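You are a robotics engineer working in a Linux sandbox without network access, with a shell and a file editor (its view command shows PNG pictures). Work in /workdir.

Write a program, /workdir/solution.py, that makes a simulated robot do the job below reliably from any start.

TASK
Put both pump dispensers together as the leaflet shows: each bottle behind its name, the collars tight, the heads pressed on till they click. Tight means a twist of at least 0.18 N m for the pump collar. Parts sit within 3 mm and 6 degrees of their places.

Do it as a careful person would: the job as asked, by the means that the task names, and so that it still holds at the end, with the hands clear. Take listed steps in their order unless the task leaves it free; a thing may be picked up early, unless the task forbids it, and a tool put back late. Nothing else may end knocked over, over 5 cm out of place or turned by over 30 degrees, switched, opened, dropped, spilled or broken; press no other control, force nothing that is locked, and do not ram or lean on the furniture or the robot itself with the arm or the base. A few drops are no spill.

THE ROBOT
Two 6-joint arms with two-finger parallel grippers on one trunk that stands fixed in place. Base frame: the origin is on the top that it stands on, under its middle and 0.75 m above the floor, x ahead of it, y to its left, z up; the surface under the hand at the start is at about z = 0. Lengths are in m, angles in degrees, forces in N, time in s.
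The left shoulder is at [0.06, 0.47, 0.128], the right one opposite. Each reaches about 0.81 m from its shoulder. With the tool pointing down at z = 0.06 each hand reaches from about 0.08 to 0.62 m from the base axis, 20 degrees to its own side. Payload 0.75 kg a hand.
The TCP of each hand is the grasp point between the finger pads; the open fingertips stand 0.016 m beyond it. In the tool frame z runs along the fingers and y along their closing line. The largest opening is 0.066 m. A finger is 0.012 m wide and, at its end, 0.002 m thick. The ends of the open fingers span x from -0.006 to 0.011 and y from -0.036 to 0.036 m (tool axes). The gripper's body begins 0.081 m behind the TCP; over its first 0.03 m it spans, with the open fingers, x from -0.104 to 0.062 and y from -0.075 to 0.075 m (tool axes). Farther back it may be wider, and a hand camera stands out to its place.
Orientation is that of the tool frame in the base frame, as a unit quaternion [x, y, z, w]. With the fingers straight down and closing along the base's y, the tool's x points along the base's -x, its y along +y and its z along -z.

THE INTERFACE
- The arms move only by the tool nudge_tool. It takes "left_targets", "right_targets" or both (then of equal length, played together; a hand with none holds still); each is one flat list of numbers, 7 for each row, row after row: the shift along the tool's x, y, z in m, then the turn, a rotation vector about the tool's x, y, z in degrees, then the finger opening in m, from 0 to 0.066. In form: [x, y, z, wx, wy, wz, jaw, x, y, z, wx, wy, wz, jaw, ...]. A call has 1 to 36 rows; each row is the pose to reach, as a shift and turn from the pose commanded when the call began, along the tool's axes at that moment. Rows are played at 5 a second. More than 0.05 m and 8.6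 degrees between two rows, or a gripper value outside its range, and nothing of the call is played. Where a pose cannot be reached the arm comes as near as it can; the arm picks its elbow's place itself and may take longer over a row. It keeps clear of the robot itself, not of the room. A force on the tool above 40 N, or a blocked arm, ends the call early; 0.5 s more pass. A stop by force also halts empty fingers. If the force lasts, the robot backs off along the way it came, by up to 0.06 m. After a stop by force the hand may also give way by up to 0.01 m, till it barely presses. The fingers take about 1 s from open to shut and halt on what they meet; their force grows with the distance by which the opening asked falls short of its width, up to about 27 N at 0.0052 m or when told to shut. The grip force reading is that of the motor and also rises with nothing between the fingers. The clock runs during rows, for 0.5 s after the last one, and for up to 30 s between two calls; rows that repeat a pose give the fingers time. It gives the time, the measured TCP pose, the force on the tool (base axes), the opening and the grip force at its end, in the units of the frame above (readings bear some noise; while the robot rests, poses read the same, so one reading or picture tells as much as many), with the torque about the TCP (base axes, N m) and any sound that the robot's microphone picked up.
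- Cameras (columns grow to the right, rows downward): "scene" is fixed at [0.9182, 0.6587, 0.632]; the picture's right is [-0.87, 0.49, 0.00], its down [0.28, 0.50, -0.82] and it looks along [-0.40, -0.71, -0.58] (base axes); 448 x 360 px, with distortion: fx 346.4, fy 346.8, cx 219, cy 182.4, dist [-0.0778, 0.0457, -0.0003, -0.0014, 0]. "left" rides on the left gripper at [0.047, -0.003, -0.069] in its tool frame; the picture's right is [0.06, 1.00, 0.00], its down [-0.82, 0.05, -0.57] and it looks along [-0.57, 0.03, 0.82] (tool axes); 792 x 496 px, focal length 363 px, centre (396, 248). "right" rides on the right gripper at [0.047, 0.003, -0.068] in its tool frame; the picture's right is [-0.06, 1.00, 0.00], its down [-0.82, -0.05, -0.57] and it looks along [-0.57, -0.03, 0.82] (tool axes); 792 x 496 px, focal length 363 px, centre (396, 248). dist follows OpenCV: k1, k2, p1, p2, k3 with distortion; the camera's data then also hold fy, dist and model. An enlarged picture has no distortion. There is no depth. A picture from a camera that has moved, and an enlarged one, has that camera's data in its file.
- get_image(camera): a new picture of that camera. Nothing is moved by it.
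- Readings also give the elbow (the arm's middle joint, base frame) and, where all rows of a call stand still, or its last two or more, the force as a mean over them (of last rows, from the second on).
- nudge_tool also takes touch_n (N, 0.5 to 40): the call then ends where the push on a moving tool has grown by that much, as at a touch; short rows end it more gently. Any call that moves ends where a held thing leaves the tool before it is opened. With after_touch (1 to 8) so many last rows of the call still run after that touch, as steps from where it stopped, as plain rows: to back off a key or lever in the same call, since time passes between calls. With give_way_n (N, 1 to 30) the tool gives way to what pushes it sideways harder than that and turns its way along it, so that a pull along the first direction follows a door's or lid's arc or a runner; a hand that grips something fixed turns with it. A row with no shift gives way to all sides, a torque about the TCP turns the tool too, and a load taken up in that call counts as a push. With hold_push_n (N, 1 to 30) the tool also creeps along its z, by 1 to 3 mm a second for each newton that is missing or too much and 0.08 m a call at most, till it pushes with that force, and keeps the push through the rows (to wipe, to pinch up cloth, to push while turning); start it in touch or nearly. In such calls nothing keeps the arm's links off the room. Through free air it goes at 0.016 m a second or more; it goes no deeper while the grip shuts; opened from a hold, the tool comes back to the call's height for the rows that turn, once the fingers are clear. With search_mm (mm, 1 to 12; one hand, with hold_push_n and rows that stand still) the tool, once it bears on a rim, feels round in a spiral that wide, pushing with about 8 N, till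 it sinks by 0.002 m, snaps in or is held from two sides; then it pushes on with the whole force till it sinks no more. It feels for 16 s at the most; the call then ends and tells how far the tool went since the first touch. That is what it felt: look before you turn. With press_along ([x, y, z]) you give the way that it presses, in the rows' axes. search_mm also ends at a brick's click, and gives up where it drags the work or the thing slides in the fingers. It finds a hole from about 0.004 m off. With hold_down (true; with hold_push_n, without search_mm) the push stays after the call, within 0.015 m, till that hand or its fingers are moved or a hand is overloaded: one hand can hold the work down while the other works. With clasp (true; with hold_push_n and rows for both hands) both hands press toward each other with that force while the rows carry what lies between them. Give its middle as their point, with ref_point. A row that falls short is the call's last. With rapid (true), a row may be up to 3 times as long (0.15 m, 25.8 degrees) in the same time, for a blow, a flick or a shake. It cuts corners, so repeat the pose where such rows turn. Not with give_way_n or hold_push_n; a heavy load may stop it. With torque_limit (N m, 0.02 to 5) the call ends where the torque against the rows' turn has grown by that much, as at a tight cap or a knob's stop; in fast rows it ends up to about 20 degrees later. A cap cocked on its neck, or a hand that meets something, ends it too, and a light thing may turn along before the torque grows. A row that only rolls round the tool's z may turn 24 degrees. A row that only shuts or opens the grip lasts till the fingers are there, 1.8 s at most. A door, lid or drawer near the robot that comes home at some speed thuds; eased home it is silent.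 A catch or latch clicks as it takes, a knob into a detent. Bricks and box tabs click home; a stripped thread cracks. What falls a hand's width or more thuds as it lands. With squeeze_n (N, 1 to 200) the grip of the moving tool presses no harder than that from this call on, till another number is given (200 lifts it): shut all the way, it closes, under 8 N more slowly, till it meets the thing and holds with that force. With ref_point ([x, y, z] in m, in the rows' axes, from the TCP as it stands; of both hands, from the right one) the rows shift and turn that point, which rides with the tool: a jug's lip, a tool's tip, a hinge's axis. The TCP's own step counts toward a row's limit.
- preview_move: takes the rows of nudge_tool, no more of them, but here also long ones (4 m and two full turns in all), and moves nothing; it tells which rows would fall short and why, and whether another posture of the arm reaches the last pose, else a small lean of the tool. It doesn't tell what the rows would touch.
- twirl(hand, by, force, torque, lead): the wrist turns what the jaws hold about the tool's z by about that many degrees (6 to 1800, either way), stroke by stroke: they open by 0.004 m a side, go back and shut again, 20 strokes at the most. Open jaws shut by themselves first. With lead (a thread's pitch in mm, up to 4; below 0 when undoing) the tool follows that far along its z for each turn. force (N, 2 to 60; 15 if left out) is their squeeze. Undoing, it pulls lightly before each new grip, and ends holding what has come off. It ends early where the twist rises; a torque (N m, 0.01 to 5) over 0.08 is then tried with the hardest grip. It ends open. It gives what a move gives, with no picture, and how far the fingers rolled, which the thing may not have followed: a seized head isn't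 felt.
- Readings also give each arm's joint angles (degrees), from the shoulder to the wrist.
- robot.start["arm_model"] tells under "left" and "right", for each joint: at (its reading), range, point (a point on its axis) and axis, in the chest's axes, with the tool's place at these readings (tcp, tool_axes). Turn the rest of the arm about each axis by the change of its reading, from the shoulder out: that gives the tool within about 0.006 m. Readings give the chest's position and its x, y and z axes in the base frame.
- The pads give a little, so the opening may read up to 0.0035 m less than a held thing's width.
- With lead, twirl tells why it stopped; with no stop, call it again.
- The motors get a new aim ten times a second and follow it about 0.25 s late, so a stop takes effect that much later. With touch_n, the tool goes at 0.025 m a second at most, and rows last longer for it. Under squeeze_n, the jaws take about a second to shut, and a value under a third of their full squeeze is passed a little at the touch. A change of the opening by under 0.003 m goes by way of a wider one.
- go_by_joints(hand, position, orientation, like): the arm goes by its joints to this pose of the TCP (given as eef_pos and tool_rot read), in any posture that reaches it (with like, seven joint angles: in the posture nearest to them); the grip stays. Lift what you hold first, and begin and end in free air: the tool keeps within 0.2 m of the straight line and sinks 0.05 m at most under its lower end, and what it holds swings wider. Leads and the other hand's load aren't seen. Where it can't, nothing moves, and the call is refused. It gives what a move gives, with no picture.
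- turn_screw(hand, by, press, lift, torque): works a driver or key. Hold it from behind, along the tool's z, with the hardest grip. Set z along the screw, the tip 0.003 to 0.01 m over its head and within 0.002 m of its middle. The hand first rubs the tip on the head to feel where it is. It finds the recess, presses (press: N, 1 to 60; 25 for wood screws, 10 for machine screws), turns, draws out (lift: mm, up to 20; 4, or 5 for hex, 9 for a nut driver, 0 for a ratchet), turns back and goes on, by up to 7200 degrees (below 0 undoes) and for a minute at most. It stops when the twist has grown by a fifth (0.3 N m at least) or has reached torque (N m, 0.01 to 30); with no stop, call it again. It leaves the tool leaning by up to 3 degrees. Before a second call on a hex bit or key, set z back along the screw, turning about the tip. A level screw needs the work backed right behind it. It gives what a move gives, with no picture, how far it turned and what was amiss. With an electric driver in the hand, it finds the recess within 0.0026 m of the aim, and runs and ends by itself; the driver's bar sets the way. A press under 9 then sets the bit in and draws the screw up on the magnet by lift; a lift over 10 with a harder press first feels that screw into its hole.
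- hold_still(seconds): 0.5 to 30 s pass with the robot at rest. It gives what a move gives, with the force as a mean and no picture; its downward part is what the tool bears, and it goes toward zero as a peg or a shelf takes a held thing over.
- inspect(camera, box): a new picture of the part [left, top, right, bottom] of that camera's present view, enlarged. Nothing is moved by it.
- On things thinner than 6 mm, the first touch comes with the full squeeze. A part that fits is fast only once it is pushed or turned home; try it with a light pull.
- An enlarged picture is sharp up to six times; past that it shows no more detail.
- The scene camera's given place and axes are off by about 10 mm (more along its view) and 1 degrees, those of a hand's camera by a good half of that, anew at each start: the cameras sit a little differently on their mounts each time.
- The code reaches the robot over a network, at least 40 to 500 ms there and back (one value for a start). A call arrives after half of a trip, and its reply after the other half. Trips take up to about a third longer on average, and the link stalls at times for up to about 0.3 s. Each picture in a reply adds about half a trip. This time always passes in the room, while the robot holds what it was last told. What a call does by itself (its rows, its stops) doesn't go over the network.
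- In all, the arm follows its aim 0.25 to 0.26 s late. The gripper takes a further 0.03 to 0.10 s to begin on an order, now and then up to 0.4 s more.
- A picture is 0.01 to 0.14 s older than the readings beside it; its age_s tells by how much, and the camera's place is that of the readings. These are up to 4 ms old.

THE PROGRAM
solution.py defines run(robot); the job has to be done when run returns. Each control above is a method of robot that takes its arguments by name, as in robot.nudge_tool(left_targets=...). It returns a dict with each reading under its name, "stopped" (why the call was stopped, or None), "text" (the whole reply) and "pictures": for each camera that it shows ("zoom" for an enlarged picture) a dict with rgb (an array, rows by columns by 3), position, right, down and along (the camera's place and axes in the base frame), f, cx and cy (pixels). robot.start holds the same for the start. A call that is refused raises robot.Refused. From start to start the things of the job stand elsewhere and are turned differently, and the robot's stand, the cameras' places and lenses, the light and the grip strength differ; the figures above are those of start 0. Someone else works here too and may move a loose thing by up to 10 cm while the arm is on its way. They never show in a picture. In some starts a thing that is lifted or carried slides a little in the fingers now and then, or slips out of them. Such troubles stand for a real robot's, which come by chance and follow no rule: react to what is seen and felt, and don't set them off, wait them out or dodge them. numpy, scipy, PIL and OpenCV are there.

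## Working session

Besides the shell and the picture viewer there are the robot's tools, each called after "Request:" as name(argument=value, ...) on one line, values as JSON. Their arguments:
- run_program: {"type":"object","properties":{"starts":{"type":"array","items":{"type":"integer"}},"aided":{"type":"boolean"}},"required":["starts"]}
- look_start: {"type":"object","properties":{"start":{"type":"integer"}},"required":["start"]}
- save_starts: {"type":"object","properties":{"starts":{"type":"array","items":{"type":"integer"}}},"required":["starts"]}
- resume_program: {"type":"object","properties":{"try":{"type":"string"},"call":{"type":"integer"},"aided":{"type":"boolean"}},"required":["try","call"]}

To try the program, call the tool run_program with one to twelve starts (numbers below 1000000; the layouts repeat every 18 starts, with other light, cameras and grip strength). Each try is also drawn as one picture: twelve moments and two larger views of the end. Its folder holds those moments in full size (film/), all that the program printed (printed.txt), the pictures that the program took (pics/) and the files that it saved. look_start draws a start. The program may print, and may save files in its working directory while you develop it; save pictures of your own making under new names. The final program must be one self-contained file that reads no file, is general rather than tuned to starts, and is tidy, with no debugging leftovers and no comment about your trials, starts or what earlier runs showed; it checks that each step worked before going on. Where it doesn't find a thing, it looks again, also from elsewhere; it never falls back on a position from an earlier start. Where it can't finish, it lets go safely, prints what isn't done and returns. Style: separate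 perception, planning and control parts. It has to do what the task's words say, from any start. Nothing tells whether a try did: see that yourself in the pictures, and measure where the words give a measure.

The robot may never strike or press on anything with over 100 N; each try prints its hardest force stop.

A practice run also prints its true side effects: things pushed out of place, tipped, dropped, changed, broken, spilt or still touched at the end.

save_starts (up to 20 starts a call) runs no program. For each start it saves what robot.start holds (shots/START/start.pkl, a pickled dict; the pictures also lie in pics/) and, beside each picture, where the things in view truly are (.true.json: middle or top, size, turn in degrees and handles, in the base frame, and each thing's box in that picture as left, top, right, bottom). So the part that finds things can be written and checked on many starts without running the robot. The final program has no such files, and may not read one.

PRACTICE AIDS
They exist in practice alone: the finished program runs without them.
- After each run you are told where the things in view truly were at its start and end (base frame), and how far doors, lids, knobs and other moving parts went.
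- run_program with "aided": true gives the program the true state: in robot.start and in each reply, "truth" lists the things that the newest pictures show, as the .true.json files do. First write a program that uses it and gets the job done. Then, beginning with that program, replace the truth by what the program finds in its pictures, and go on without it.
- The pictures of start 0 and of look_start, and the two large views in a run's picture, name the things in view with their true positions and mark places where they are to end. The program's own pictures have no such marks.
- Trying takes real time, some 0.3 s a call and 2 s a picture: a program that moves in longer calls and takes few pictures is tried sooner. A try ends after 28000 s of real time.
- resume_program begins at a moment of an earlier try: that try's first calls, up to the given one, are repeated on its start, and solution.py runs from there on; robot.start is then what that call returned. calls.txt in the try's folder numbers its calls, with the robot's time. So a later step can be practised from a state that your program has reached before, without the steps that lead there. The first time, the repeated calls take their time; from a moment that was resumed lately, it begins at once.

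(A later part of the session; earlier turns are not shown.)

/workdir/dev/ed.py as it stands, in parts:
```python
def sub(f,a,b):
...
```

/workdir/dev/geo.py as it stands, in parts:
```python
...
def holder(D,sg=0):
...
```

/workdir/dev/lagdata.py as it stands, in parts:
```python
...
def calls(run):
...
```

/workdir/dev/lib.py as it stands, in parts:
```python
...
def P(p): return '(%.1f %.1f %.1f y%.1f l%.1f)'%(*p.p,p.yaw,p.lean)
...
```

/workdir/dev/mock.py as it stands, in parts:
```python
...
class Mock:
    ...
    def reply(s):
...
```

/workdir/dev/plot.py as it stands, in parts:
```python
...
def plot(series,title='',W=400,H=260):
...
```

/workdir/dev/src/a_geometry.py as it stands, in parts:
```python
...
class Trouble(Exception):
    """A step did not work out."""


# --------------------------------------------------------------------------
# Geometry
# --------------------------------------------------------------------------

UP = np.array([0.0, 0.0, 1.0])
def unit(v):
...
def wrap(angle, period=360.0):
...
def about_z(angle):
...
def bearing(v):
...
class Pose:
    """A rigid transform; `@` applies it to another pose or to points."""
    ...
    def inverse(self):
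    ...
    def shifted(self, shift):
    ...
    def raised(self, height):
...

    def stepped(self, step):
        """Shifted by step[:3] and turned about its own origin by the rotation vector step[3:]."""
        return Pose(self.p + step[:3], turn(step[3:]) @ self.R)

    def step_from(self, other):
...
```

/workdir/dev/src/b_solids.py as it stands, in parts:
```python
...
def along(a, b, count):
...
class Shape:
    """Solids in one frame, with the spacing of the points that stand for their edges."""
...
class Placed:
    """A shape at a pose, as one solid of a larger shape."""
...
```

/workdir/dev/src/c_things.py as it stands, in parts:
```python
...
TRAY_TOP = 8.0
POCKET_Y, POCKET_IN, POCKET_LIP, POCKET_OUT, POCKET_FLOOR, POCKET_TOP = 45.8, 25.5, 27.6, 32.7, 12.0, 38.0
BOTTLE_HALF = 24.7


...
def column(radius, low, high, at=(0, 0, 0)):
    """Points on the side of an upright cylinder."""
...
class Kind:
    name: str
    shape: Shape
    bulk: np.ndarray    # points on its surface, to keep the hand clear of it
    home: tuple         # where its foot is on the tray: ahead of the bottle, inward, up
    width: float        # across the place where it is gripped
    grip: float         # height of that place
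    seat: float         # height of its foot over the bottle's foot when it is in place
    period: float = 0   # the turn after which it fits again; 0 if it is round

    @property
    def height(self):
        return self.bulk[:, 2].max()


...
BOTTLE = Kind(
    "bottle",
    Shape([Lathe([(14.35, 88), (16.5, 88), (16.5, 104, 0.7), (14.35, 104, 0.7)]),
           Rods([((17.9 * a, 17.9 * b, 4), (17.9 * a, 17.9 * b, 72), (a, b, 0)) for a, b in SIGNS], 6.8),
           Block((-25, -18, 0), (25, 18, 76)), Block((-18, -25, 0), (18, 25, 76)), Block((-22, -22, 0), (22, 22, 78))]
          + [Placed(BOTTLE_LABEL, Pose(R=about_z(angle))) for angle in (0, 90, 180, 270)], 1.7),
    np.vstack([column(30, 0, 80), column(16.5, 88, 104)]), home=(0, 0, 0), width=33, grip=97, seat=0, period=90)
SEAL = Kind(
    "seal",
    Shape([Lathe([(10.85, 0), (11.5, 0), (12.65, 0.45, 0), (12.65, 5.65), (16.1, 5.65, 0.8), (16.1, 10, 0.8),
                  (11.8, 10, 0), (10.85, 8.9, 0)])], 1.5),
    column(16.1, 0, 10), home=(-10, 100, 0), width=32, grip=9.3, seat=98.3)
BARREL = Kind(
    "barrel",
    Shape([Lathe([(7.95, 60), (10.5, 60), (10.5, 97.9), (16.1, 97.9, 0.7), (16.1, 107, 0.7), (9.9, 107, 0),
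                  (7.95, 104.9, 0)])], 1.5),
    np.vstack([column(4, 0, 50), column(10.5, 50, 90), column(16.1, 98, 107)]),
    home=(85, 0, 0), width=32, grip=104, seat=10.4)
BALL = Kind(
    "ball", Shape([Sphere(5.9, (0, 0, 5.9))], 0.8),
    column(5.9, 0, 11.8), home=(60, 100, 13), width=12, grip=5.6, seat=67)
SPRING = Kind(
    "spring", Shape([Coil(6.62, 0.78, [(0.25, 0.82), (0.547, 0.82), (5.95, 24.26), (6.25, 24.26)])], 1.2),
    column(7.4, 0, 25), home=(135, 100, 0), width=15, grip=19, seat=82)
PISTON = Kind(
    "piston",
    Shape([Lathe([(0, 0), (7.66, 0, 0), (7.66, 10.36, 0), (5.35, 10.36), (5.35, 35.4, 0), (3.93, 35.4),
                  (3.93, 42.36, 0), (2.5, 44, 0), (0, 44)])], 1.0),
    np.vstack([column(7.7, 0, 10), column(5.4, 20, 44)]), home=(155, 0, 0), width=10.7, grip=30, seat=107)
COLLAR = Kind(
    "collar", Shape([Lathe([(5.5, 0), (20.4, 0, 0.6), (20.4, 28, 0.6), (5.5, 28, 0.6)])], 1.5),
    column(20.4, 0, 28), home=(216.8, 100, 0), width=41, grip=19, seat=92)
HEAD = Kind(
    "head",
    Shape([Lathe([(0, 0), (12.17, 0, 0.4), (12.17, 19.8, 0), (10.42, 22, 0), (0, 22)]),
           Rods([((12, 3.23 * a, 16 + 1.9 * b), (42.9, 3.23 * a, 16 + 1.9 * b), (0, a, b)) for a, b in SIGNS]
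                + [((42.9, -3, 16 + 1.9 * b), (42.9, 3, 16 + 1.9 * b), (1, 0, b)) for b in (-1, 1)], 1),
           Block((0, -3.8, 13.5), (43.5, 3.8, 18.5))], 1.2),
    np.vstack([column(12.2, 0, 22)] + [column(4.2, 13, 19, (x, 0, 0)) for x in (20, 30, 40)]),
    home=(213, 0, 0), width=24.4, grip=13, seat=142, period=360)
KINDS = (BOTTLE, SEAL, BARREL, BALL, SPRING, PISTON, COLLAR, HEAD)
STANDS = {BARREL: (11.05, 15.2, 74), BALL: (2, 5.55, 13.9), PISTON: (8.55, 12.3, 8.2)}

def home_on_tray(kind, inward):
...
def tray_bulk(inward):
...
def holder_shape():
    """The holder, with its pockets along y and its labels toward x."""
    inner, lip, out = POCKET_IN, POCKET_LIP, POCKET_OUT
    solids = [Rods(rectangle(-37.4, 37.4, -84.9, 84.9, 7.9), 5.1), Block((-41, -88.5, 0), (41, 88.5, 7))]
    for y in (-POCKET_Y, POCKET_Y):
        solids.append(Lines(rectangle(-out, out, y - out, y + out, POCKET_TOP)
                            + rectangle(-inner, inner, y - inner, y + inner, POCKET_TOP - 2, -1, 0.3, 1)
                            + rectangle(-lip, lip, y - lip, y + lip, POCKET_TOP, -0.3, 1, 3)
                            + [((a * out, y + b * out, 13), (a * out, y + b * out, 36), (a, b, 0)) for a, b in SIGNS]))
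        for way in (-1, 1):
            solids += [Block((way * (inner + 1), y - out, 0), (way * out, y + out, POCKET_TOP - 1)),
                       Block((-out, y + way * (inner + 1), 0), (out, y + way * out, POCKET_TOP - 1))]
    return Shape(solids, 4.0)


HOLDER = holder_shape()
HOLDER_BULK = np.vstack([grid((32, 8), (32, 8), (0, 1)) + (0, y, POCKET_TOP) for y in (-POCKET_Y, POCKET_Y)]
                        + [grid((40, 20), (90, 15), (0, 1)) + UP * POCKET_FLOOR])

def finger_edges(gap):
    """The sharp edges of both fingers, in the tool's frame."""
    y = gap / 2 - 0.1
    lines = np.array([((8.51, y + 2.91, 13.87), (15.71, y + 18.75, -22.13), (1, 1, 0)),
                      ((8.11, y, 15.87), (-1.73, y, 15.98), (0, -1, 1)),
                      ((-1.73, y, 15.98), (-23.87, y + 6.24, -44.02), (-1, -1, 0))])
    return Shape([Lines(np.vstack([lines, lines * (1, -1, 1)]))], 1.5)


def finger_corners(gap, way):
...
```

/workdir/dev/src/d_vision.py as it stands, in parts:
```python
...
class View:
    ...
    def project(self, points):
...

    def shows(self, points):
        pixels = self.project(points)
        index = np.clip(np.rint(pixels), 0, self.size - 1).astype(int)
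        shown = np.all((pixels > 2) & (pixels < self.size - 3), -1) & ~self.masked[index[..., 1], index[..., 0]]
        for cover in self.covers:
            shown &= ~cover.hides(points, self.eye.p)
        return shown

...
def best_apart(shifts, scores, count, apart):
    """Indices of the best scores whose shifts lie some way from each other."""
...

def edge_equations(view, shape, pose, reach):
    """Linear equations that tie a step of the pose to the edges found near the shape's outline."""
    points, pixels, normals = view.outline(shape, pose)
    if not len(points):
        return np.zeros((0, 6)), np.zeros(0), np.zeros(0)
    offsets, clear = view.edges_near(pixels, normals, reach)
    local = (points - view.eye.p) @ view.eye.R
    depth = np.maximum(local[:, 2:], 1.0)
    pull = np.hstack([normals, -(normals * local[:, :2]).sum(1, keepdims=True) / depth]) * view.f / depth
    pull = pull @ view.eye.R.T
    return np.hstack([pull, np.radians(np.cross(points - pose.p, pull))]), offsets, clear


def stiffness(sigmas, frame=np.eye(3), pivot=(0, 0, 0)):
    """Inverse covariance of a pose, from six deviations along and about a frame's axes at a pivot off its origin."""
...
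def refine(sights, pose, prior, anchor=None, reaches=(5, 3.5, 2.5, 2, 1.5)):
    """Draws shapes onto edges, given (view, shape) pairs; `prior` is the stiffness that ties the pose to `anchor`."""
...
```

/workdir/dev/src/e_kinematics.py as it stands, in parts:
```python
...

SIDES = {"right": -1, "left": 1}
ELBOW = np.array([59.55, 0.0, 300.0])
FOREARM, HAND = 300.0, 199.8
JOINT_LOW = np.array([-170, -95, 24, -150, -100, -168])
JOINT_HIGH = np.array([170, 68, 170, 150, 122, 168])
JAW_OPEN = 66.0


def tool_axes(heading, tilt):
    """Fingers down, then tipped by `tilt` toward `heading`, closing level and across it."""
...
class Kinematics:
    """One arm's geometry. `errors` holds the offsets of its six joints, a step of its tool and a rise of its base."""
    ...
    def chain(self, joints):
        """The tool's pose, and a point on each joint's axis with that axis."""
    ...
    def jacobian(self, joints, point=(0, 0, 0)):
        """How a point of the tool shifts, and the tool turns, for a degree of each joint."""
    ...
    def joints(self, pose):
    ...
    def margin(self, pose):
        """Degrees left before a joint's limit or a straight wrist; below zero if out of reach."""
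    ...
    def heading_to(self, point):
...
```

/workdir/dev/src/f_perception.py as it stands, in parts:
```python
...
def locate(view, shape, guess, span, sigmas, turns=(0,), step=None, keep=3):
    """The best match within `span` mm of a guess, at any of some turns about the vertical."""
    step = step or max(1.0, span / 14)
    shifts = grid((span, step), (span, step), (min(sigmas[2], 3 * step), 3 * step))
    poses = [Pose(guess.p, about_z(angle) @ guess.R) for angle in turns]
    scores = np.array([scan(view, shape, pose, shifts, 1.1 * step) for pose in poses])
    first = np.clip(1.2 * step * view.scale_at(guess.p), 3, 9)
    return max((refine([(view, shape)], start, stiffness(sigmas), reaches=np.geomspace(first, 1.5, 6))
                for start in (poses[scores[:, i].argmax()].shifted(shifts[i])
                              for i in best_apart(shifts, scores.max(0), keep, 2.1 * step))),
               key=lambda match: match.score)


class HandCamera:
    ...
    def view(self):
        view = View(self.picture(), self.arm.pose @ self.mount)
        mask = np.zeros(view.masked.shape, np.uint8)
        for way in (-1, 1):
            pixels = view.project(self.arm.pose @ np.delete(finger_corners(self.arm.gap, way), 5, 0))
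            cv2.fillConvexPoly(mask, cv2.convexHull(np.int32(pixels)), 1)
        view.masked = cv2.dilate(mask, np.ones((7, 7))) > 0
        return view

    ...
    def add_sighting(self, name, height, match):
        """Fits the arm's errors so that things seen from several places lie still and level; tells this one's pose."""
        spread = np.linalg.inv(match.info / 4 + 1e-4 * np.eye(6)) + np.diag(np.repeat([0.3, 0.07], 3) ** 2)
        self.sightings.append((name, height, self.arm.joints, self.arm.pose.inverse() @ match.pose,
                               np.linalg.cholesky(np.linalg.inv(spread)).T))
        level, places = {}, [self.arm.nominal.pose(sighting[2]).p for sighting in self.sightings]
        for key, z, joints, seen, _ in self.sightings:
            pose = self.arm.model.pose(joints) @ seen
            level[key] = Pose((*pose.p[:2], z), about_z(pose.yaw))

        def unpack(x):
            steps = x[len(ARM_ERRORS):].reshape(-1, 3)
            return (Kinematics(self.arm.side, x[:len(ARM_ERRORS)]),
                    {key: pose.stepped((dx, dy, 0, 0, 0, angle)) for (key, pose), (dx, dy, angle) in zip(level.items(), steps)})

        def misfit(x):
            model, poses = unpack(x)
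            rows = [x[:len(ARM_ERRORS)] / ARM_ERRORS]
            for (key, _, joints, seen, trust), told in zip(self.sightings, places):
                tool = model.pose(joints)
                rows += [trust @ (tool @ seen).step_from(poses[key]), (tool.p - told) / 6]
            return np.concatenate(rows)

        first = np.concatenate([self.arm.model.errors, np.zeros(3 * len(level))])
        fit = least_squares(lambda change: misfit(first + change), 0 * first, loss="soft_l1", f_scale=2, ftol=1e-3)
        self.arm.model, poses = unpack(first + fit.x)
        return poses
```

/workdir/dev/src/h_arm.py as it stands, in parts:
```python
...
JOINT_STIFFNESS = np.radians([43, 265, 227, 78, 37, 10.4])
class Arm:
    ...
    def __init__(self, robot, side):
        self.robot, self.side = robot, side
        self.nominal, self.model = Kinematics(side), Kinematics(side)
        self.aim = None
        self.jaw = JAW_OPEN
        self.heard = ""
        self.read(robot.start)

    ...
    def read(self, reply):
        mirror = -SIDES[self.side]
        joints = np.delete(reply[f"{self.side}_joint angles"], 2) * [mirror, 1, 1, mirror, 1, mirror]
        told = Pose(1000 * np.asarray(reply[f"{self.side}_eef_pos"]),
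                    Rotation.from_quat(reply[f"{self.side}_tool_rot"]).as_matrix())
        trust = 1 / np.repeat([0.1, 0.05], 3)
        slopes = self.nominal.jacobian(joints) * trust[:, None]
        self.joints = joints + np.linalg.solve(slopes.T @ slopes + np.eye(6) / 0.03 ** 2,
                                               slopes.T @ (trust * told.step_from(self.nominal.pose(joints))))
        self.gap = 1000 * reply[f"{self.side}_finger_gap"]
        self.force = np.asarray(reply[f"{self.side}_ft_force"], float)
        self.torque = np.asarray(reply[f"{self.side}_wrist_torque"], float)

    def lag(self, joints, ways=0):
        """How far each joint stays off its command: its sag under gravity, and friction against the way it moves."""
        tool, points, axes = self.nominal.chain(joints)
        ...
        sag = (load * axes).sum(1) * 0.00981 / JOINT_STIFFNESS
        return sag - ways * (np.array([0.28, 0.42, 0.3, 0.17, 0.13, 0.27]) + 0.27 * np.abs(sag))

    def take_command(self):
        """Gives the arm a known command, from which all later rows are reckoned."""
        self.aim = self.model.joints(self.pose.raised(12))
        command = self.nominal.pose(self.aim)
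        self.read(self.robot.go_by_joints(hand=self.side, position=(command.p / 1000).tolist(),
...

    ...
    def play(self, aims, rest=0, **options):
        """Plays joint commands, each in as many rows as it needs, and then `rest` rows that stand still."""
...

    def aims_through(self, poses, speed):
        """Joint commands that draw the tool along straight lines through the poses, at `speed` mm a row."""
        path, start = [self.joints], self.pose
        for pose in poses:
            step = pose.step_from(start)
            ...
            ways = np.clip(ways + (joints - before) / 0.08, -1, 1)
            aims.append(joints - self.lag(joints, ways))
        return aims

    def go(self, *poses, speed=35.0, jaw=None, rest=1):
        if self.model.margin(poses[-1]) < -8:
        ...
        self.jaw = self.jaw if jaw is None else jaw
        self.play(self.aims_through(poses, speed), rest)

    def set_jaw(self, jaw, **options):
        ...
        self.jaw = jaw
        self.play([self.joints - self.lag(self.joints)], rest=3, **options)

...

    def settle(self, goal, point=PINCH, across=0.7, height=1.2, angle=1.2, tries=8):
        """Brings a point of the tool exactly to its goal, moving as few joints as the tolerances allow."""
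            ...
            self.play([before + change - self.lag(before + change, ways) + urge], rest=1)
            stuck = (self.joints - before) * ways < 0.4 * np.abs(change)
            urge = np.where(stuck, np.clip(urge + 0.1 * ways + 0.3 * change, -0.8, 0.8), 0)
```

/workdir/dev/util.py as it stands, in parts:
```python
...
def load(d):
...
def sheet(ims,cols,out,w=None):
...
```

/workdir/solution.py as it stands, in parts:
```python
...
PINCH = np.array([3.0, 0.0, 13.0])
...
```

View /tmp/a.png

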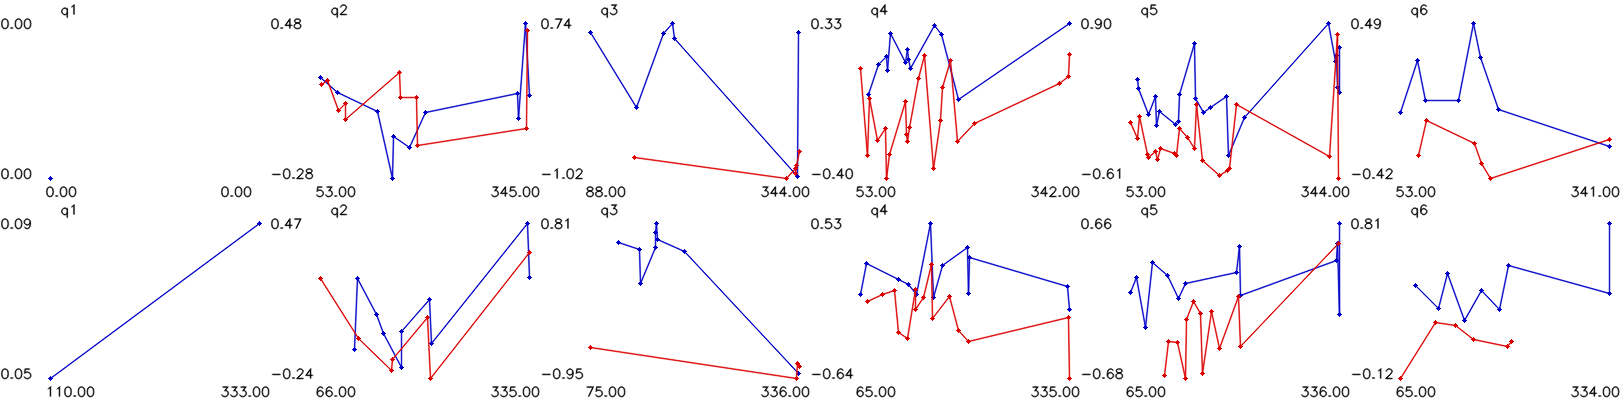

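```bash
cd /workdir/dev; cat > /tmp/t.py <<'E'
import sys; sys.path.insert(0,'/workdir/dev')
from lagdata import *
ims=[]
for d,h in (('014_start9','right'),('014_start0','left'),('014_start9','left')):
    C=[c for c in calls('/workdir/runs/'+d) if c['h']==h]; E=[]
    for i,c in enumerate(C):
        a=c['a']; J=a.nominal.jacobian(c['q']); 
        tau=(J[:3].T@a.force)/1000*180/np.pi+J[3:].T@a.torque
        off=c['q']-c['aims'][-1]-a.lag(c['q'])-tau/JOINT_STIFFNESS
        E.append(np.r_[c['n'],J@off])
        if 'joints allow' in c['r']['text'] and 0: print(c['n'],[l for l in c['r']['text'].split('\n') if 'joints allow' in l])
    E=np.array(E); x=np.arange(len(E)); ims+=[plot([(x,np.clip(E[:,k],-8,8)) for k in(1,2,3)],d+h+' xyz',W=800,H=260),plot([(x,np.clip(E[:,k],-2,2)) for k in(4,5,6)],'rot',W=800,H=260)]
    print(E[::10,0])
sheet(ims,2,'/tmp/a.png')
print(C[40]['r']['text'][:400])
E
python3 /tmp/t.py
```

```text
[  2.  22.  60.  73.  89. 101. 118. 131. 147. 164. 178. 193. 211. 224. 238. 253. 265. 277. 290. 303. 315. 330. 344. 359.]
[  4.  44.  73.  88. 106. 122. 138. 156. 170. 185. 203. 214. 229. 241. 255. 268. 281. 293. 304. 316. 332. 348. 363.]
[  4.  44. 385. 398. 416. 433. 444. 461. 477. 494. 510. 525. 539. 553. 565. 579. 591. 603. 615. 627. 640. 655. 671. 686.]
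clock: 595.5
left_eef_pos: [0.5256, 0.3066, 0.1612]
left_tool_rot: [0.158, 0.954, -0.041, 0.251]
left_ft_force: [9.0, -3.1, 1.0]
left_mean force: [8.29, -3.57, 0.8]
left_wrist_torque: [0.02, 0.1, 0.06]
left_finger_gap: 0.0576
left_gripper_force: 0.0
left_joint angles: [19.5, 9.1, 0.0, 96.3, -0.6, 45.2, 1.0]
left_elbow: [0.1601, 0.4349, 0.415]
right_eef_pos: [0.4402, -0.2996, 0.2235]
right_tool_rot
```

View /tmp/a.png

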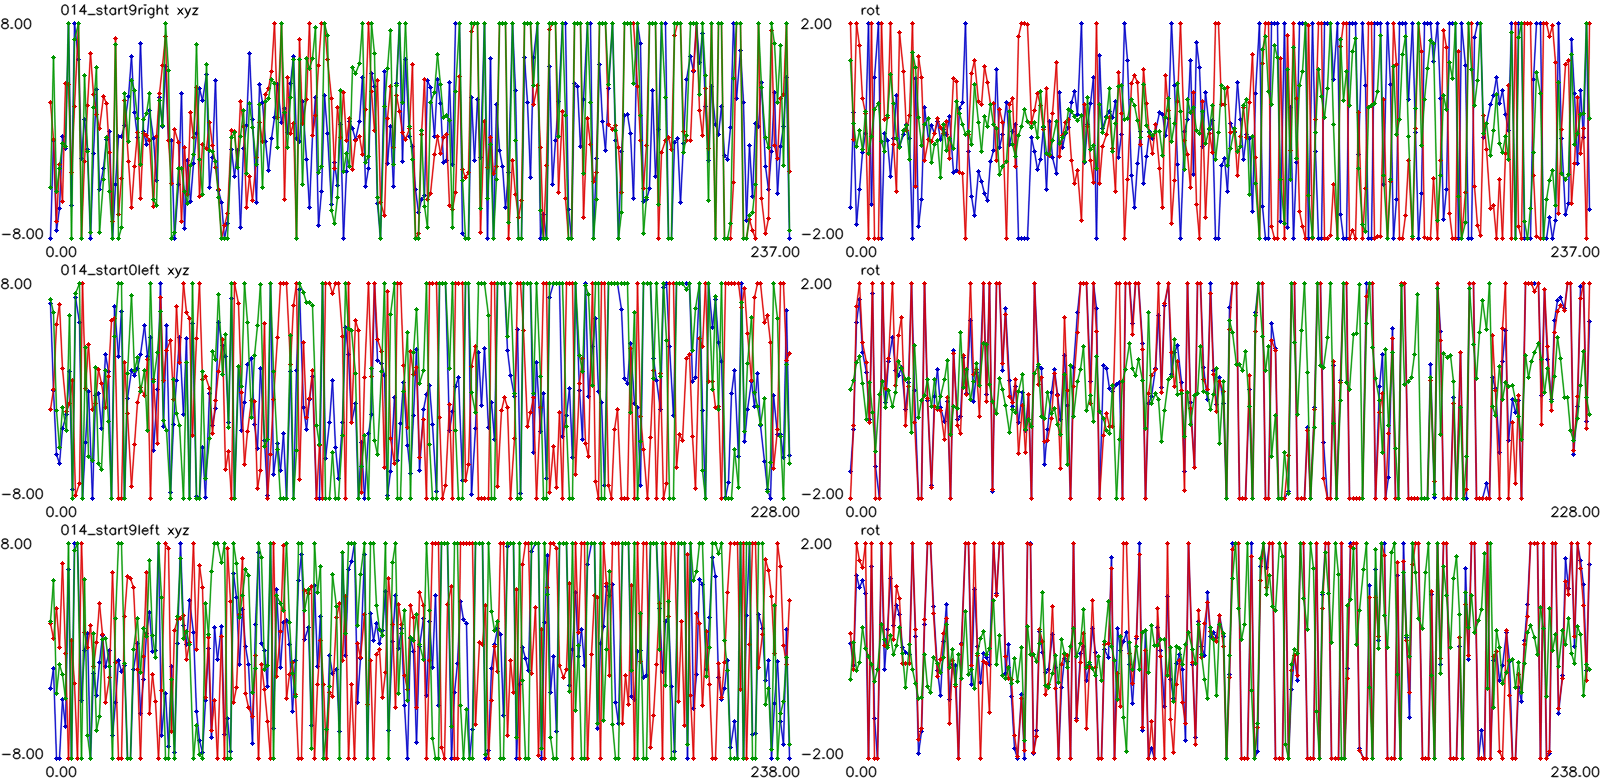

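```bash
cd /workdir/dev; cat > /tmp/t.py <<'E'
import sys; sys.path.insert(0,'/workdir/dev')
from lagdata import *
ims=[]
for d,h in (('014_start9','right'),('014_start0','left'),('014_start9','left')):
    C=[c for c in calls('/workdir/runs/'+d) if c['h']==h]
    for j in (1,2,3,4):
        S=[]
        for s in(1,-1):
            c2=[c for c in C if s*(c['q'][j]-c['q0'][j])>.2 and (s*np.diff(c['aims'][:,j])>-1e-3).all() and c['a'].force[2]<5]
            S.append(([c['n'] for c in c2],[np.clip((c['q']-c['aims'][-1]-c['a'].lag(c['q'],s))[j],-1.5,1.5) for c in c2]))
        ims.append(plot(S,d[-1]+h+' q%d'%(j+1),W=400,H=200))
    print([(c['n'],[l for l in c['r']['text'].split('\n') if 'joints allow' in l]) for c in C if 'joints allow' in c['r']['text']][:3],sum('joints allow' in c['r']['text'] for c in C))
sheet(ims,4,'/tmp/a.png')
E
python3 /tmp/t.py
```

```text
[(2, ["right joints allow a turn about the tool's z of: [150.0, -190.0]"]), (5, ["right joints allow a turn about the tool's z of: [200.0, -140.0]"]), (6, ["right joints allow a turn about the tool's z of: [200.0, -140.0]"])] 238
[(4, ["left joints allow a turn about the tool's z of: [190.0, -150.0]"]), (27, ["left joints allow a turn about the tool's z of: [140.0, -200.0]"]), (28, ["left joints allow a turn about the tool's z of: [140.0, -200.0]"])] 229
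[(4, ["left joints allow a turn about the tool's z of: [190.0, -150.0]"]), (27, ["left joints allow a turn about the tool's z of: [140.0, -200.0]"]), (28, ["left joints allow a turn about the tool's z of: [140.0, -200.0]"])] 239
```

View /tmp/a.png

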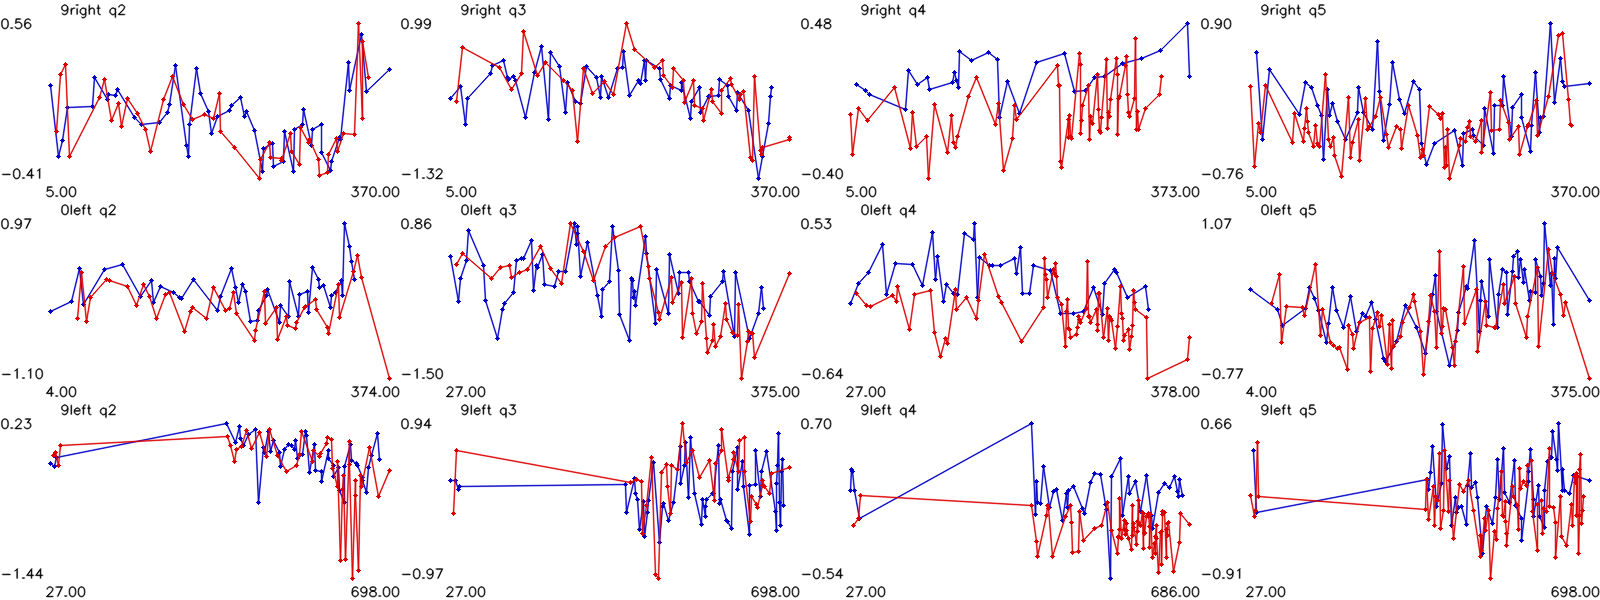

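```bash
cd /workdir/dev; python3 - <<'E'
from ed import sub
import re
f='src/c_things.py'
sub(f,'''    period: float = 0   # the turn after which it fits again; 0 if it is round
''','''    entry: float        # height over its seat at which it enters its narrow fit
    release: float      # height over its seat down to which the hand brings it
    period: float = 0   # the turn after which it fits again; 0 if it is round
''')
sub(f,'home=(0, 0, 0), width=33, grip=97, seat=0, period=90)','\n    home=(0, 0, 0), width=33, grip=97, seat=0, entry=26, release=0.5, period=90)')
sub(f,']), \n','XX') if False else None
s=open(f).read().replace(', \n',',\n'); open(f,'w').write(s)
sub(f,'seat=98.3','seat=98.3, entry=6, release=0.5')
sub(f,'seat=10.4','seat=10.4, entry=52, release=0.5')
sub(f,'seat=67','seat=67, entry=50.5, release=51.5')
sub(f,'seat=82','seat=79.5, entry=38, release=26.5')
sub(f,'column(5.4, 20, 44)]), home=(155, 0, 0), width=10.7, grip=30, seat=107','column(5.4, 20, 44)]),\n    home=(155, 0, 0), width=10.7, grip=29, seat=105, entry=12.5, release=1')
sub(f,'seat=92','seat=93, entry=32, release=9')
sub(f,'grip=13, seat=142,','grip=14, seat=140, entry=9, release=5,')
sub(f,'''STANDS =''','''HIDDEN = (BALL, SPRING)
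GUIDES = {SEAL: BOTTLE, BARREL: SEAL, BALL: BARREL, SPRING: BARREL, PISTON: BARREL, COLLAR: BARREL, HEAD: PISTON}
STANDS =''')
sub(f,'BOTTLE_HALF = 24.7\n','')
sub(f,'''def finger_edges(gap):''','''class Assembly:
    """The holder with what each hand has put into it so far, in the holder's frame."""

    def __init__(self):
        self.pockets = {}
        self.fitted = {side: [] for side in SIDES}

    def seat(self, side, kind):
        return self.pockets[side].raised(kind.seat)

    def parts(self):
        return [(side, kind) for side, kinds in self.fitted.items() for kind in kinds if kind not in HIDDEN]

    def shape(self, without=None):
        return Shape([HOLDER] + [Placed(kind.shape, self.seat(side, kind))
                                 for side, kind in self.parts() if (side, kind) != without], 3.0)

    def bulk(self):
        return np.vstack([HOLDER_BULK] + [self.seat(side, kind) @ kind.bulk for side, kind in self.parts()])


def finger_edges(gap):''')
sub(f,'SIGNS =','SIDES = {"right": -1, "left": 1}\nSIGNS =')
sub('src/e_kinematics.py','SIDES = {"right": -1, "left": 1}\n','')
sub('src/a_geometry.py','''    @property
    def yaw(self):''','''    def standing(self, height):
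        """Upright, with its origin at that height."""
        return Pose((*self.p[:2], height), about_z(self.yaw))

    @property
    def yaw(self):''')
sub('src/a_geometry.py','''    def stepped(self''','''    def turned(self, angle):
        return Pose(self.p, about_z(angle) @ self.R)

    def stepped(self''')
sub('src/a_geometry.py','''    """A step did not work out."""
''','''    """A step did not work out."""


class HolderMoved(Trouble):
    """The holder is not where it was."""
''')
sub('src/d_vision.py','''    def shows(self''','''    def mask(self, points, border):
        """Ignores the part of the picture that these points span, and some pixels more."""
        mask = np.zeros(self.masked.shape, np.uint8)
        hull = cv2.convexHull(np.int32(np.clip(self.project(points), -9000, 9000)))
        cv2.fillConvexPoly(mask, hull, 1)
        cv2.polylines(mask, [hull], True, 1, 2 * border)
        self.masked |= mask > 0

    def shows(self''')
f='src/f_perception.py'
sub(f,'''        mask = np.zeros(view.masked.shape, np.uint8)
        for way in (-1, 1):
            pixels = view.project(self.arm.pose @ np.delete(finger_corners(self.arm.gap, way), 5, 0))
            cv2.fillConvexPoly(mask, cv2.convexHull(np.int32(pixels)), 1)
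        view.masked = cv2.dilate(mask, np.ones((7, 7))) > 0
''','''        for way in (-1, 1):
            view.mask(self.arm.pose @ np.delete(finger_corners(self.arm.gap, way), 5, 0), 3)
''')
sub(f,'[Pose(guess.p, about_z(angle) @ guess.R) for','[guess.turned(angle) for')
sub(f,'''            pose = self.arm.model.pose(joints) @ seen
            level[key] = Pose((*pose.p[:2], z), about_z(pose.yaw))
''','''            level[key] = (self.arm.model.pose(joints) @ seen).standing(z)
''')
sub(f,'''    return max((refine([(view, shape)], start, stiffness(sigmas), reaches=np.geomspace(first, 1.5, 6))
                for start in (poses[scores[:, i].argmax()].shifted(shifts[i])
                              for i in best_apart(shifts, scores.max(0), keep, 2.1 * step))),
               key=lambda match: match.score)
''','''    matches = []
    for i in best_apart(shifts, scores.max(0), keep, 2.1 * step):
        start = poses[scores[:, i].argmax()].shifted(shifts[i])
        matches.append(refine([(view, shape)], start, stiffness(sigmas), start.raised(-shifts[i, 2]),
                              np.geomspace(first, 1.5, 6)))
    return best_of(matches)
''')
sub('src/d_vision.py','''def edge_equations(''','''def best_of(matches):
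    """The match with the highest score; those that are largely out of view count for less."""
    most = max(max(match.count for match in matches), 1)
    return max(matches, key=lambda match: match.score * min(1.0, 1.5 * match.count / most))


def edge_equations(''')
f='src/h_arm.py'
sub(f,'''        self.heard = ""
''','''        self.bias = np.zeros(6)
        self.heard = ""
''')
sub(f,'''        self.force = np.asarray''','''        self.heard += " ".join(line for line in reply.get("text", "").splitlines() if line.startswith("heard"))
        self.force = np.asarray''')
sub(f,'return sag - ways * (np.array([0.28, 0.42, 0.3, 0.17, 0.13, 0.27])','return self.bias + sag - ways * (np.array([0.28, 0.4, 0.3, 0.09, 0.08, 0.22])')
sub(f,'''        self.aim = self.model.joints(self.pose.raised(12))
''','''        self.bias = np.zeros(6)
        self.aim = np.clip(self.joints - self.lag(self.joints), JOINT_LOW - 5, JOINT_HIGH)
''')
sub(f,'''    def aims_through(self, poses, speed):
        """Joint commands that draw the tool along straight lines through the poses, at `speed` mm a row."""''','''    def strain(self, joints, force):
        """How far the joints must be commanded beyond their places for the fingertips to press with a force."""
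        return np.degrees(np.dot(force, self.model.jacobian(joints, PINCH)[:3])) / 1000 / JOINT_STIFFNESS

    def aims_through(self, poses, speed, force):
        """Joint commands that draw the tool along straight lines through the poses, at `speed` mm a row."""''')
sub(f,'aims.append(joints - self.lag(joints, ways))','aims.append(joints - self.lag(joints, ways) + self.strain(joints, force))')
sub(f,'speed=35.0, jaw=None, rest=1):','speed=38.0, jaw=None, rest=1, force=(0, 0, 0), **options):')
sub(f,'self.play(self.aims_through(poses, speed), rest)','self.play(self.aims_through(poses, speed, force), rest, **options)')
sub(f,'rest=3, **options)','rest=2 if jaw else 5, **options)')
sub(f,'''            stuck = (self.joints - before) * ways < 0.4 * np.abs(change)
''','''            moved = self.joints - before
            self.bias += 0.3 * (np.abs(moved) > 0.15) * (self.joints - self.aim - self.lag(self.joints, np.sign(moved)))
            stuck = moved * ways < 0.4 * np.abs(change)
''')
sub(f,'''    def settle(''','''    def drag(self, goal):
        """Takes the tool to a goal against the friction of what it holds."""
        self.go(goal, speed=10, force=5 * unit(self.miss(goal)[:3] * (1, 1, 0)))
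        for _ in range(4):
            miss = self.miss(goal)
            if np.hypot(*miss[:2]) < 5 and abs(miss[5]) < 2.5:
                return
            aim = self.aim + np.clip(self.model.joints(goal) - self.joints, -1.5, 1.5)
            self.play(np.linspace(self.aim, aim, 3)[1:], rest=1)

    def settle(''')
E
cat > src/g_planning.py <<'E'
# --------------------------------------------------------------------------
# Planning: grips that can be reached and leave room for the hand
# --------------------------------------------------------------------------

WORK_PLACE = Pose((445, -5, 0))


def box_corners(low, high):
    return np.array(list(itertools.product(*zip(low, high))), float)


HAND_BODY = [box_corners((-104, -35, -130), (30, 35, -81)), box_corners((-35, -70, -111), (25, 70, -69)),
             box_corners((25, -22, -111), (64, 22, -62))]
BODY_FACES = [ConvexHull(corners).equations for corners in HAND_BODY]
FINGER_FACES = ConvexHull(finger_corners(0, 1)).equations


def pinching(point, axes):
    """The tool's pose with the middle of its fingertips at a point."""
    return Pose(point - axes @ PINCH, axes)


def room_for_hand(tool, gap, bulk):
    """About how far the hand stays from these points, and its body from the trays."""
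    local = tool.inverse() @ bulk
    beside = np.column_stack([local[:, 0], np.abs(local[:, 1]) - gap / 2, local[:, 2]])
    gaps = [(points @ faces[:, :3].T + faces[:, 3]).max(1).min()
            for points, faces in [(beside, FINGER_FACES)] + [(local, faces) for faces in BODY_FACES]]
    return min(*gaps, (tool @ np.vstack(HAND_BODY))[:, 2].min() - TRAY_TOP)


def room_for_arm(model, tool):
    """About how far the arm and the hand stay from the strip behind the work, where the leaflet stands."""
    elbow, wrist = model.chain(model.joints(tool))[1][2:4]
    links = np.vstack([along(model.shoulder + UP * 35, elbow + UP * 35, 8), elbow, along(elbow, wrist, 8)])
    rooms = []
    for points, radius in ((links, 30), (tool @ np.vstack(HAND_BODY), 0)):
        x, y, z = points.T
        rooms.append(np.max([z - 265, 0.95 * (x - 345) + 0.32 * z, np.abs(y + 35) - 295], axis=0).min() - radius)
    return min(rooms)


def shortfall(value, wanted):
    return max(0.0, wanted - value)


def plan_fit(model, kind, held, seat):
    """The best turn on its seat for a part that is held so, and what speaks against it."""
    def askew(angle):
        return abs(wrap(bearing((seat.turned(angle) @ held.inverse()).R[:, 1]) - 90 - model.heading_to(seat.p)))

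    angle = min(np.arange(0, 360, kind.period or 10), key=askew)
    above = seat.turned(angle).raised(max(45, 120 - kind.seat) if kind is not BOTTLE else 60) @ held.inverse()
    return angle, askew(angle) / 8 + 2 * shortfall(model.margin(above), 15)


def plan_grip(model, kind, pose, seat, bulk, gap):
    """The tool's axes for taking a standing part."""
    point, options = pose @ (UP * kind.grip), []
    for tilt, swerve in itertools.product((16, 22, 28, 34, 40), range(-90, 91, 15)):
        tool = pinching(point, tool_axes(model.heading_to(point) + swerve, tilt))
        if min(model.margin(tool), model.margin(tool.raised(60))) > 0:
            cost = (abs(tilt - 22) / 2 + abs(swerve) / 7 + 0.5 * shortfall(model.joints(tool)[2], 62)
                    + 4 * shortfall(min(room_for_hand(tool, gap, bulk), room_for_arm(model, tool)), 12)
                    + plan_fit(model, kind, tool.inverse() @ pose, seat)[1])
            options.append((cost, tool.R))
    if not options:
        raise Trouble(f"the {kind.name} is out of reach")
    return min(options, key=lambda option: option[0])[1]


@dataclass
class Handle:
    """A grip by which the holder can be slid."""
    tool: Pose          # in the holder's frame
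    width: float
    retreat: np.ndarray
    cost: float

    @property
    def gap(self):
        return min(self.width + 22, JAW_OPEN)


def holder_handles(assembly):
    """Across both middle walls or on a single wall where pockets are empty, else on the bottles' bodies."""
    filled = [assembly.pockets[side].p[1] for side, kinds in assembly.fitted.items() if kinds]
    low, wall = POCKET_TOP - 9, (POCKET_IN + POCKET_OUT) / 2
    if not filled:
        for tilt in range(20, 56, 5):
            yield Handle(pinching(UP * low, tool_axes(0, tilt)), 2 * (POCKET_Y - POCKET_IN), UP * 40, 0)
    for y, heading in itertools.product((-POCKET_Y, POCKET_Y), (-90, 0, 90)):
        if y in filled:
            for tilt in (55, 62, 70):
                yield Handle(pinching(np.array([0, y, POCKET_TOP + 26]), tool_axes(heading, tilt)), 50,
                             about_z(heading) @ (-60, 0, 25), 20)
        else:
            for way, tilt in itertools.product((-1, 1), range(20, 51, 6)):
                point = about_z(heading) @ (0, way * wall, low) + (0, y, 0)
                yield Handle(pinching(point, tool_axes(heading, tilt)), POCKET_OUT - POCKET_IN, UP * 40, 40)


def plan_slide(models, assembly, holder, goal, bulk):
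    """The side, the handle and the share of the way by which the holder is best brought toward a goal."""
    step, options, own = goal.step_from(holder), [], assembly.bulk()
    tall = np.vstack([own[own[:, 2] > 100], -UP * 100])
    for (side, model), handle in itertools.product(models.items(), holder_handles(assembly)):
        def possible(share):
            tool, clear = (holder.stepped(step * share) @ handle.tool.shifted(way) for way in (0, handle.retreat))
            return all(model.margin(pose) > 3 and np.abs(model.joints(pose)[[3, 5]]).max() < 125
                       and min(room_for_hand(pose, handle.gap, bulk), room_for_arm(model, pose)) > 3
                       for pose in (tool, clear))

        if room_for_hand(handle.tool, handle.gap, tall) > 5:
            shares = list(itertools.takewhile(possible, np.linspace(0, 1, 11)))
            if len(shares) > 1:
                lever = abs(np.cross(unit(step[:3]), holder.R @ (handle.tool @ PINCH))[2])
                options.append((handle.cost + 0.5 * lever - 200 * shares[-1]
                                + shortfall(model.margin(holder @ handle.tool), 25), side, handle, shares[-1]))
    if not options:
        raise Trouble("the holder cannot be gripped where it stands")
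    return min(options, key=lambda option: option[0])[1:]


E
python3 - <<'E'
import sys; sys.path.insert(0,'/workdir/dev')
from ed import sub
sub('src/e_kinematics.py','JAW_OPEN = 66.0\n','JAW_OPEN = 66.0\nPINCH = np.array([3.0, 0.0, 13.0])\n')
E
cat > tslide.py <<'E'
from lib import *
import time
M={s:Kinematics(s) for s in SIDES}
for i in range(18):
    T={}
    for f in glob.glob(f'/workdir/shots/{i}/pics/*.true.json'):
        for t in json.load(open(f))['things']: T[t['name']]=t
    g=lambda n,z:Pose((*np.array(T[n]['centre'][:2])*1000,z),about_z(T[n]['yaw']-90))
    H=g('dispenser holder',0); trays={1:g('soap bottle',8),-1:g('hand rub bottle',8)}
    for full in (0,1):
        A=Assembly(); A.pockets={s:Pose((0,SIDES[s]*POCKET_Y,12)) for s in SIDES}
        if full: A.fitted={s:list(KINDS) for s in SIDES}
        bulk=np.vstack([t@tray_bulk(w) for w,t in trays.items()]+[t@home_on_tray(k,w)@k.bulk for w,t in trays.items() for k in KINDS if not full])
        h,goal=(WORK_PLACE,H) if full else (H,WORK_PLACE); out=[]; t0=time.time()
        for k in range(5):
            s=goal.step_from(h)
            if np.hypot(*s[:2])<12 and abs(s[5])<5: break
            try: side,hd,sh=plan_slide(M,A,h,goal,bulk)
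            except Trouble: out.append('FAIL left %.0f mm %.0f deg'%(np.hypot(*s[:2]),s[5])); break
            h=h.stepped(s*sh); out.append('%s w%d y%d h%d t%d %.1f'%(side[0],hd.width,(hd.tool@PINCH)[1],wrap(bearing(hd.tool.R[:,1])-90),round(180-hd.tool.lean),sh))
        print(i,P(H) if not full else '      back',out,'%.1fs'%(time.time()-t0))
E
python3 tslide.py
```

```text
0 (451.0 5.0 0.0 y-15.0 l0.0) ['r w7 y-45 h90 t20 1.0'] 0.9s
0       back ['r w50 y-45 h90 t55 1.0'] 0.1s
1 (430.0 28.0 0.0 y25.0 l0.0) ['l w7 y45 h-90 t26 1.0'] 0.3s
1       back ['r w50 y-45 h90 t55 0.8', 'r w50 y-45 h90 t55 0.1'] 0.1s
2 (558.0 -20.0 0.0 y33.0 l0.0) ['l w7 y45 h-90 t38 1.0'] 0.4s
2       back ['l w50 y45 h-90 t55 1.0'] 0.1s
3 (619.0 -3.0 0.0 y18.0 l0.0) ['l w7 y45 h-90 t50 1.0'] 0.3s
3       back ['l w50 y45 h-90 t55 1.0'] 0.1s
4 (532.0 38.0 0.0 y-2.0 l0.0) ['l w7 y45 h-90 t50 1.0'] 0.5s
4       back ['l w50 y45 h-90 t55 1.0'] 0.1s
5 (445.0 -21.0 0.0 y38.0 l0.0) ['l w7 y45 h-90 t26 1.0'] 0.5s
5       back ['r w50 y-45 h90 t62 0.9'] 0.2s
6 (432.0 22.0 0.0 y30.0 l0.0) ['l w7 y45 h-90 t26 1.0'] 0.5s
6       back ['r w50 y-45 h90 t55 0.7', 'r w50 y-45 h90 t70 0.3', 'FAIL left 6 mm 6 deg'] 0.3s
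7 (493.0 4.0 0.0 y-13.0 l0.0) ['r w7 y-45 h90 t26 1.0'] 1.2s
7       back ['r w50 y-45 h90 t55 1.0'] 0.2s
8 (502.0 1.0 0.0 y-6.0 l0.0) ['r w7 y-45 h90 t26 1.0'] 0.9s
8       back ['r w50 y-45 h90 t55 1.0'] 0.1s
9 (427.0 -11.0 0.0 y-26.0 l0.0) ['l w7 y45 h-90 t38 1.0'] 0.7s
9       back ['l w50 y45 h-90 t55 1.0'] 0.1s
10 (506.0 -9.0 0.0 y-14.0 l0.0) ['r w7 y-45 h90 t26 1.0'] 0.7s
10       back ['r w50 y-45 h90 t55 1.0'] 0.1s
11 (522.0 -65.0 0.0 y-2.0 l0.0) ['r w7 y-45 h90 t44 1.0'] 0.5s
11       back ['r w50 y-45 h90 t55 1.0'] 0.1s
12 (455.0 -12.0 0.0 y21.0 l0.0) ['l w7 y45 h-90 t20 1.0'] 0.5s
12       back ['r w50 y-45 h90 t55 1.0'] 0.1s
13 (593.0 -55.0 0.0 y16.0 l0.0) ['l w7 y45 h-90 t50 1.0'] 0.1s
13       back ['l w50 y45 h-90 t55 1.0'] 0.1s
14 (619.0 -62.0 0.0 y-10.0 l0.0) ['r w7 y-45 h90 t50 1.0'] 0.2s
14       back ['r w50 y-45 h90 t55 1.0'] 0.1s
15 (614.0 -45.0 0.0 y6.0 l0.0) ['l w7 y45 h-90 t50 1.0'] 0.2s
15       back ['r w50 y-45 h90 t55 0.9', 'l w50 y45 h-90 t70 0.7'] 0.1s
16 (547.0 15.0 0.0 y0.0 l0.0) ['l w7 y45 h-90 t50 1.0'] 0.6s
16       back ['r w50 y-45 h90 t55 1.0'] 0.1s
17 (535.0 -8.0 0.0 y2.0 l0.0) ['l w7 y45 h-90 t50 1.0'] 0.8s
17       back ['r w50 y-45 h90 t55 1.0'] 0.2s
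```

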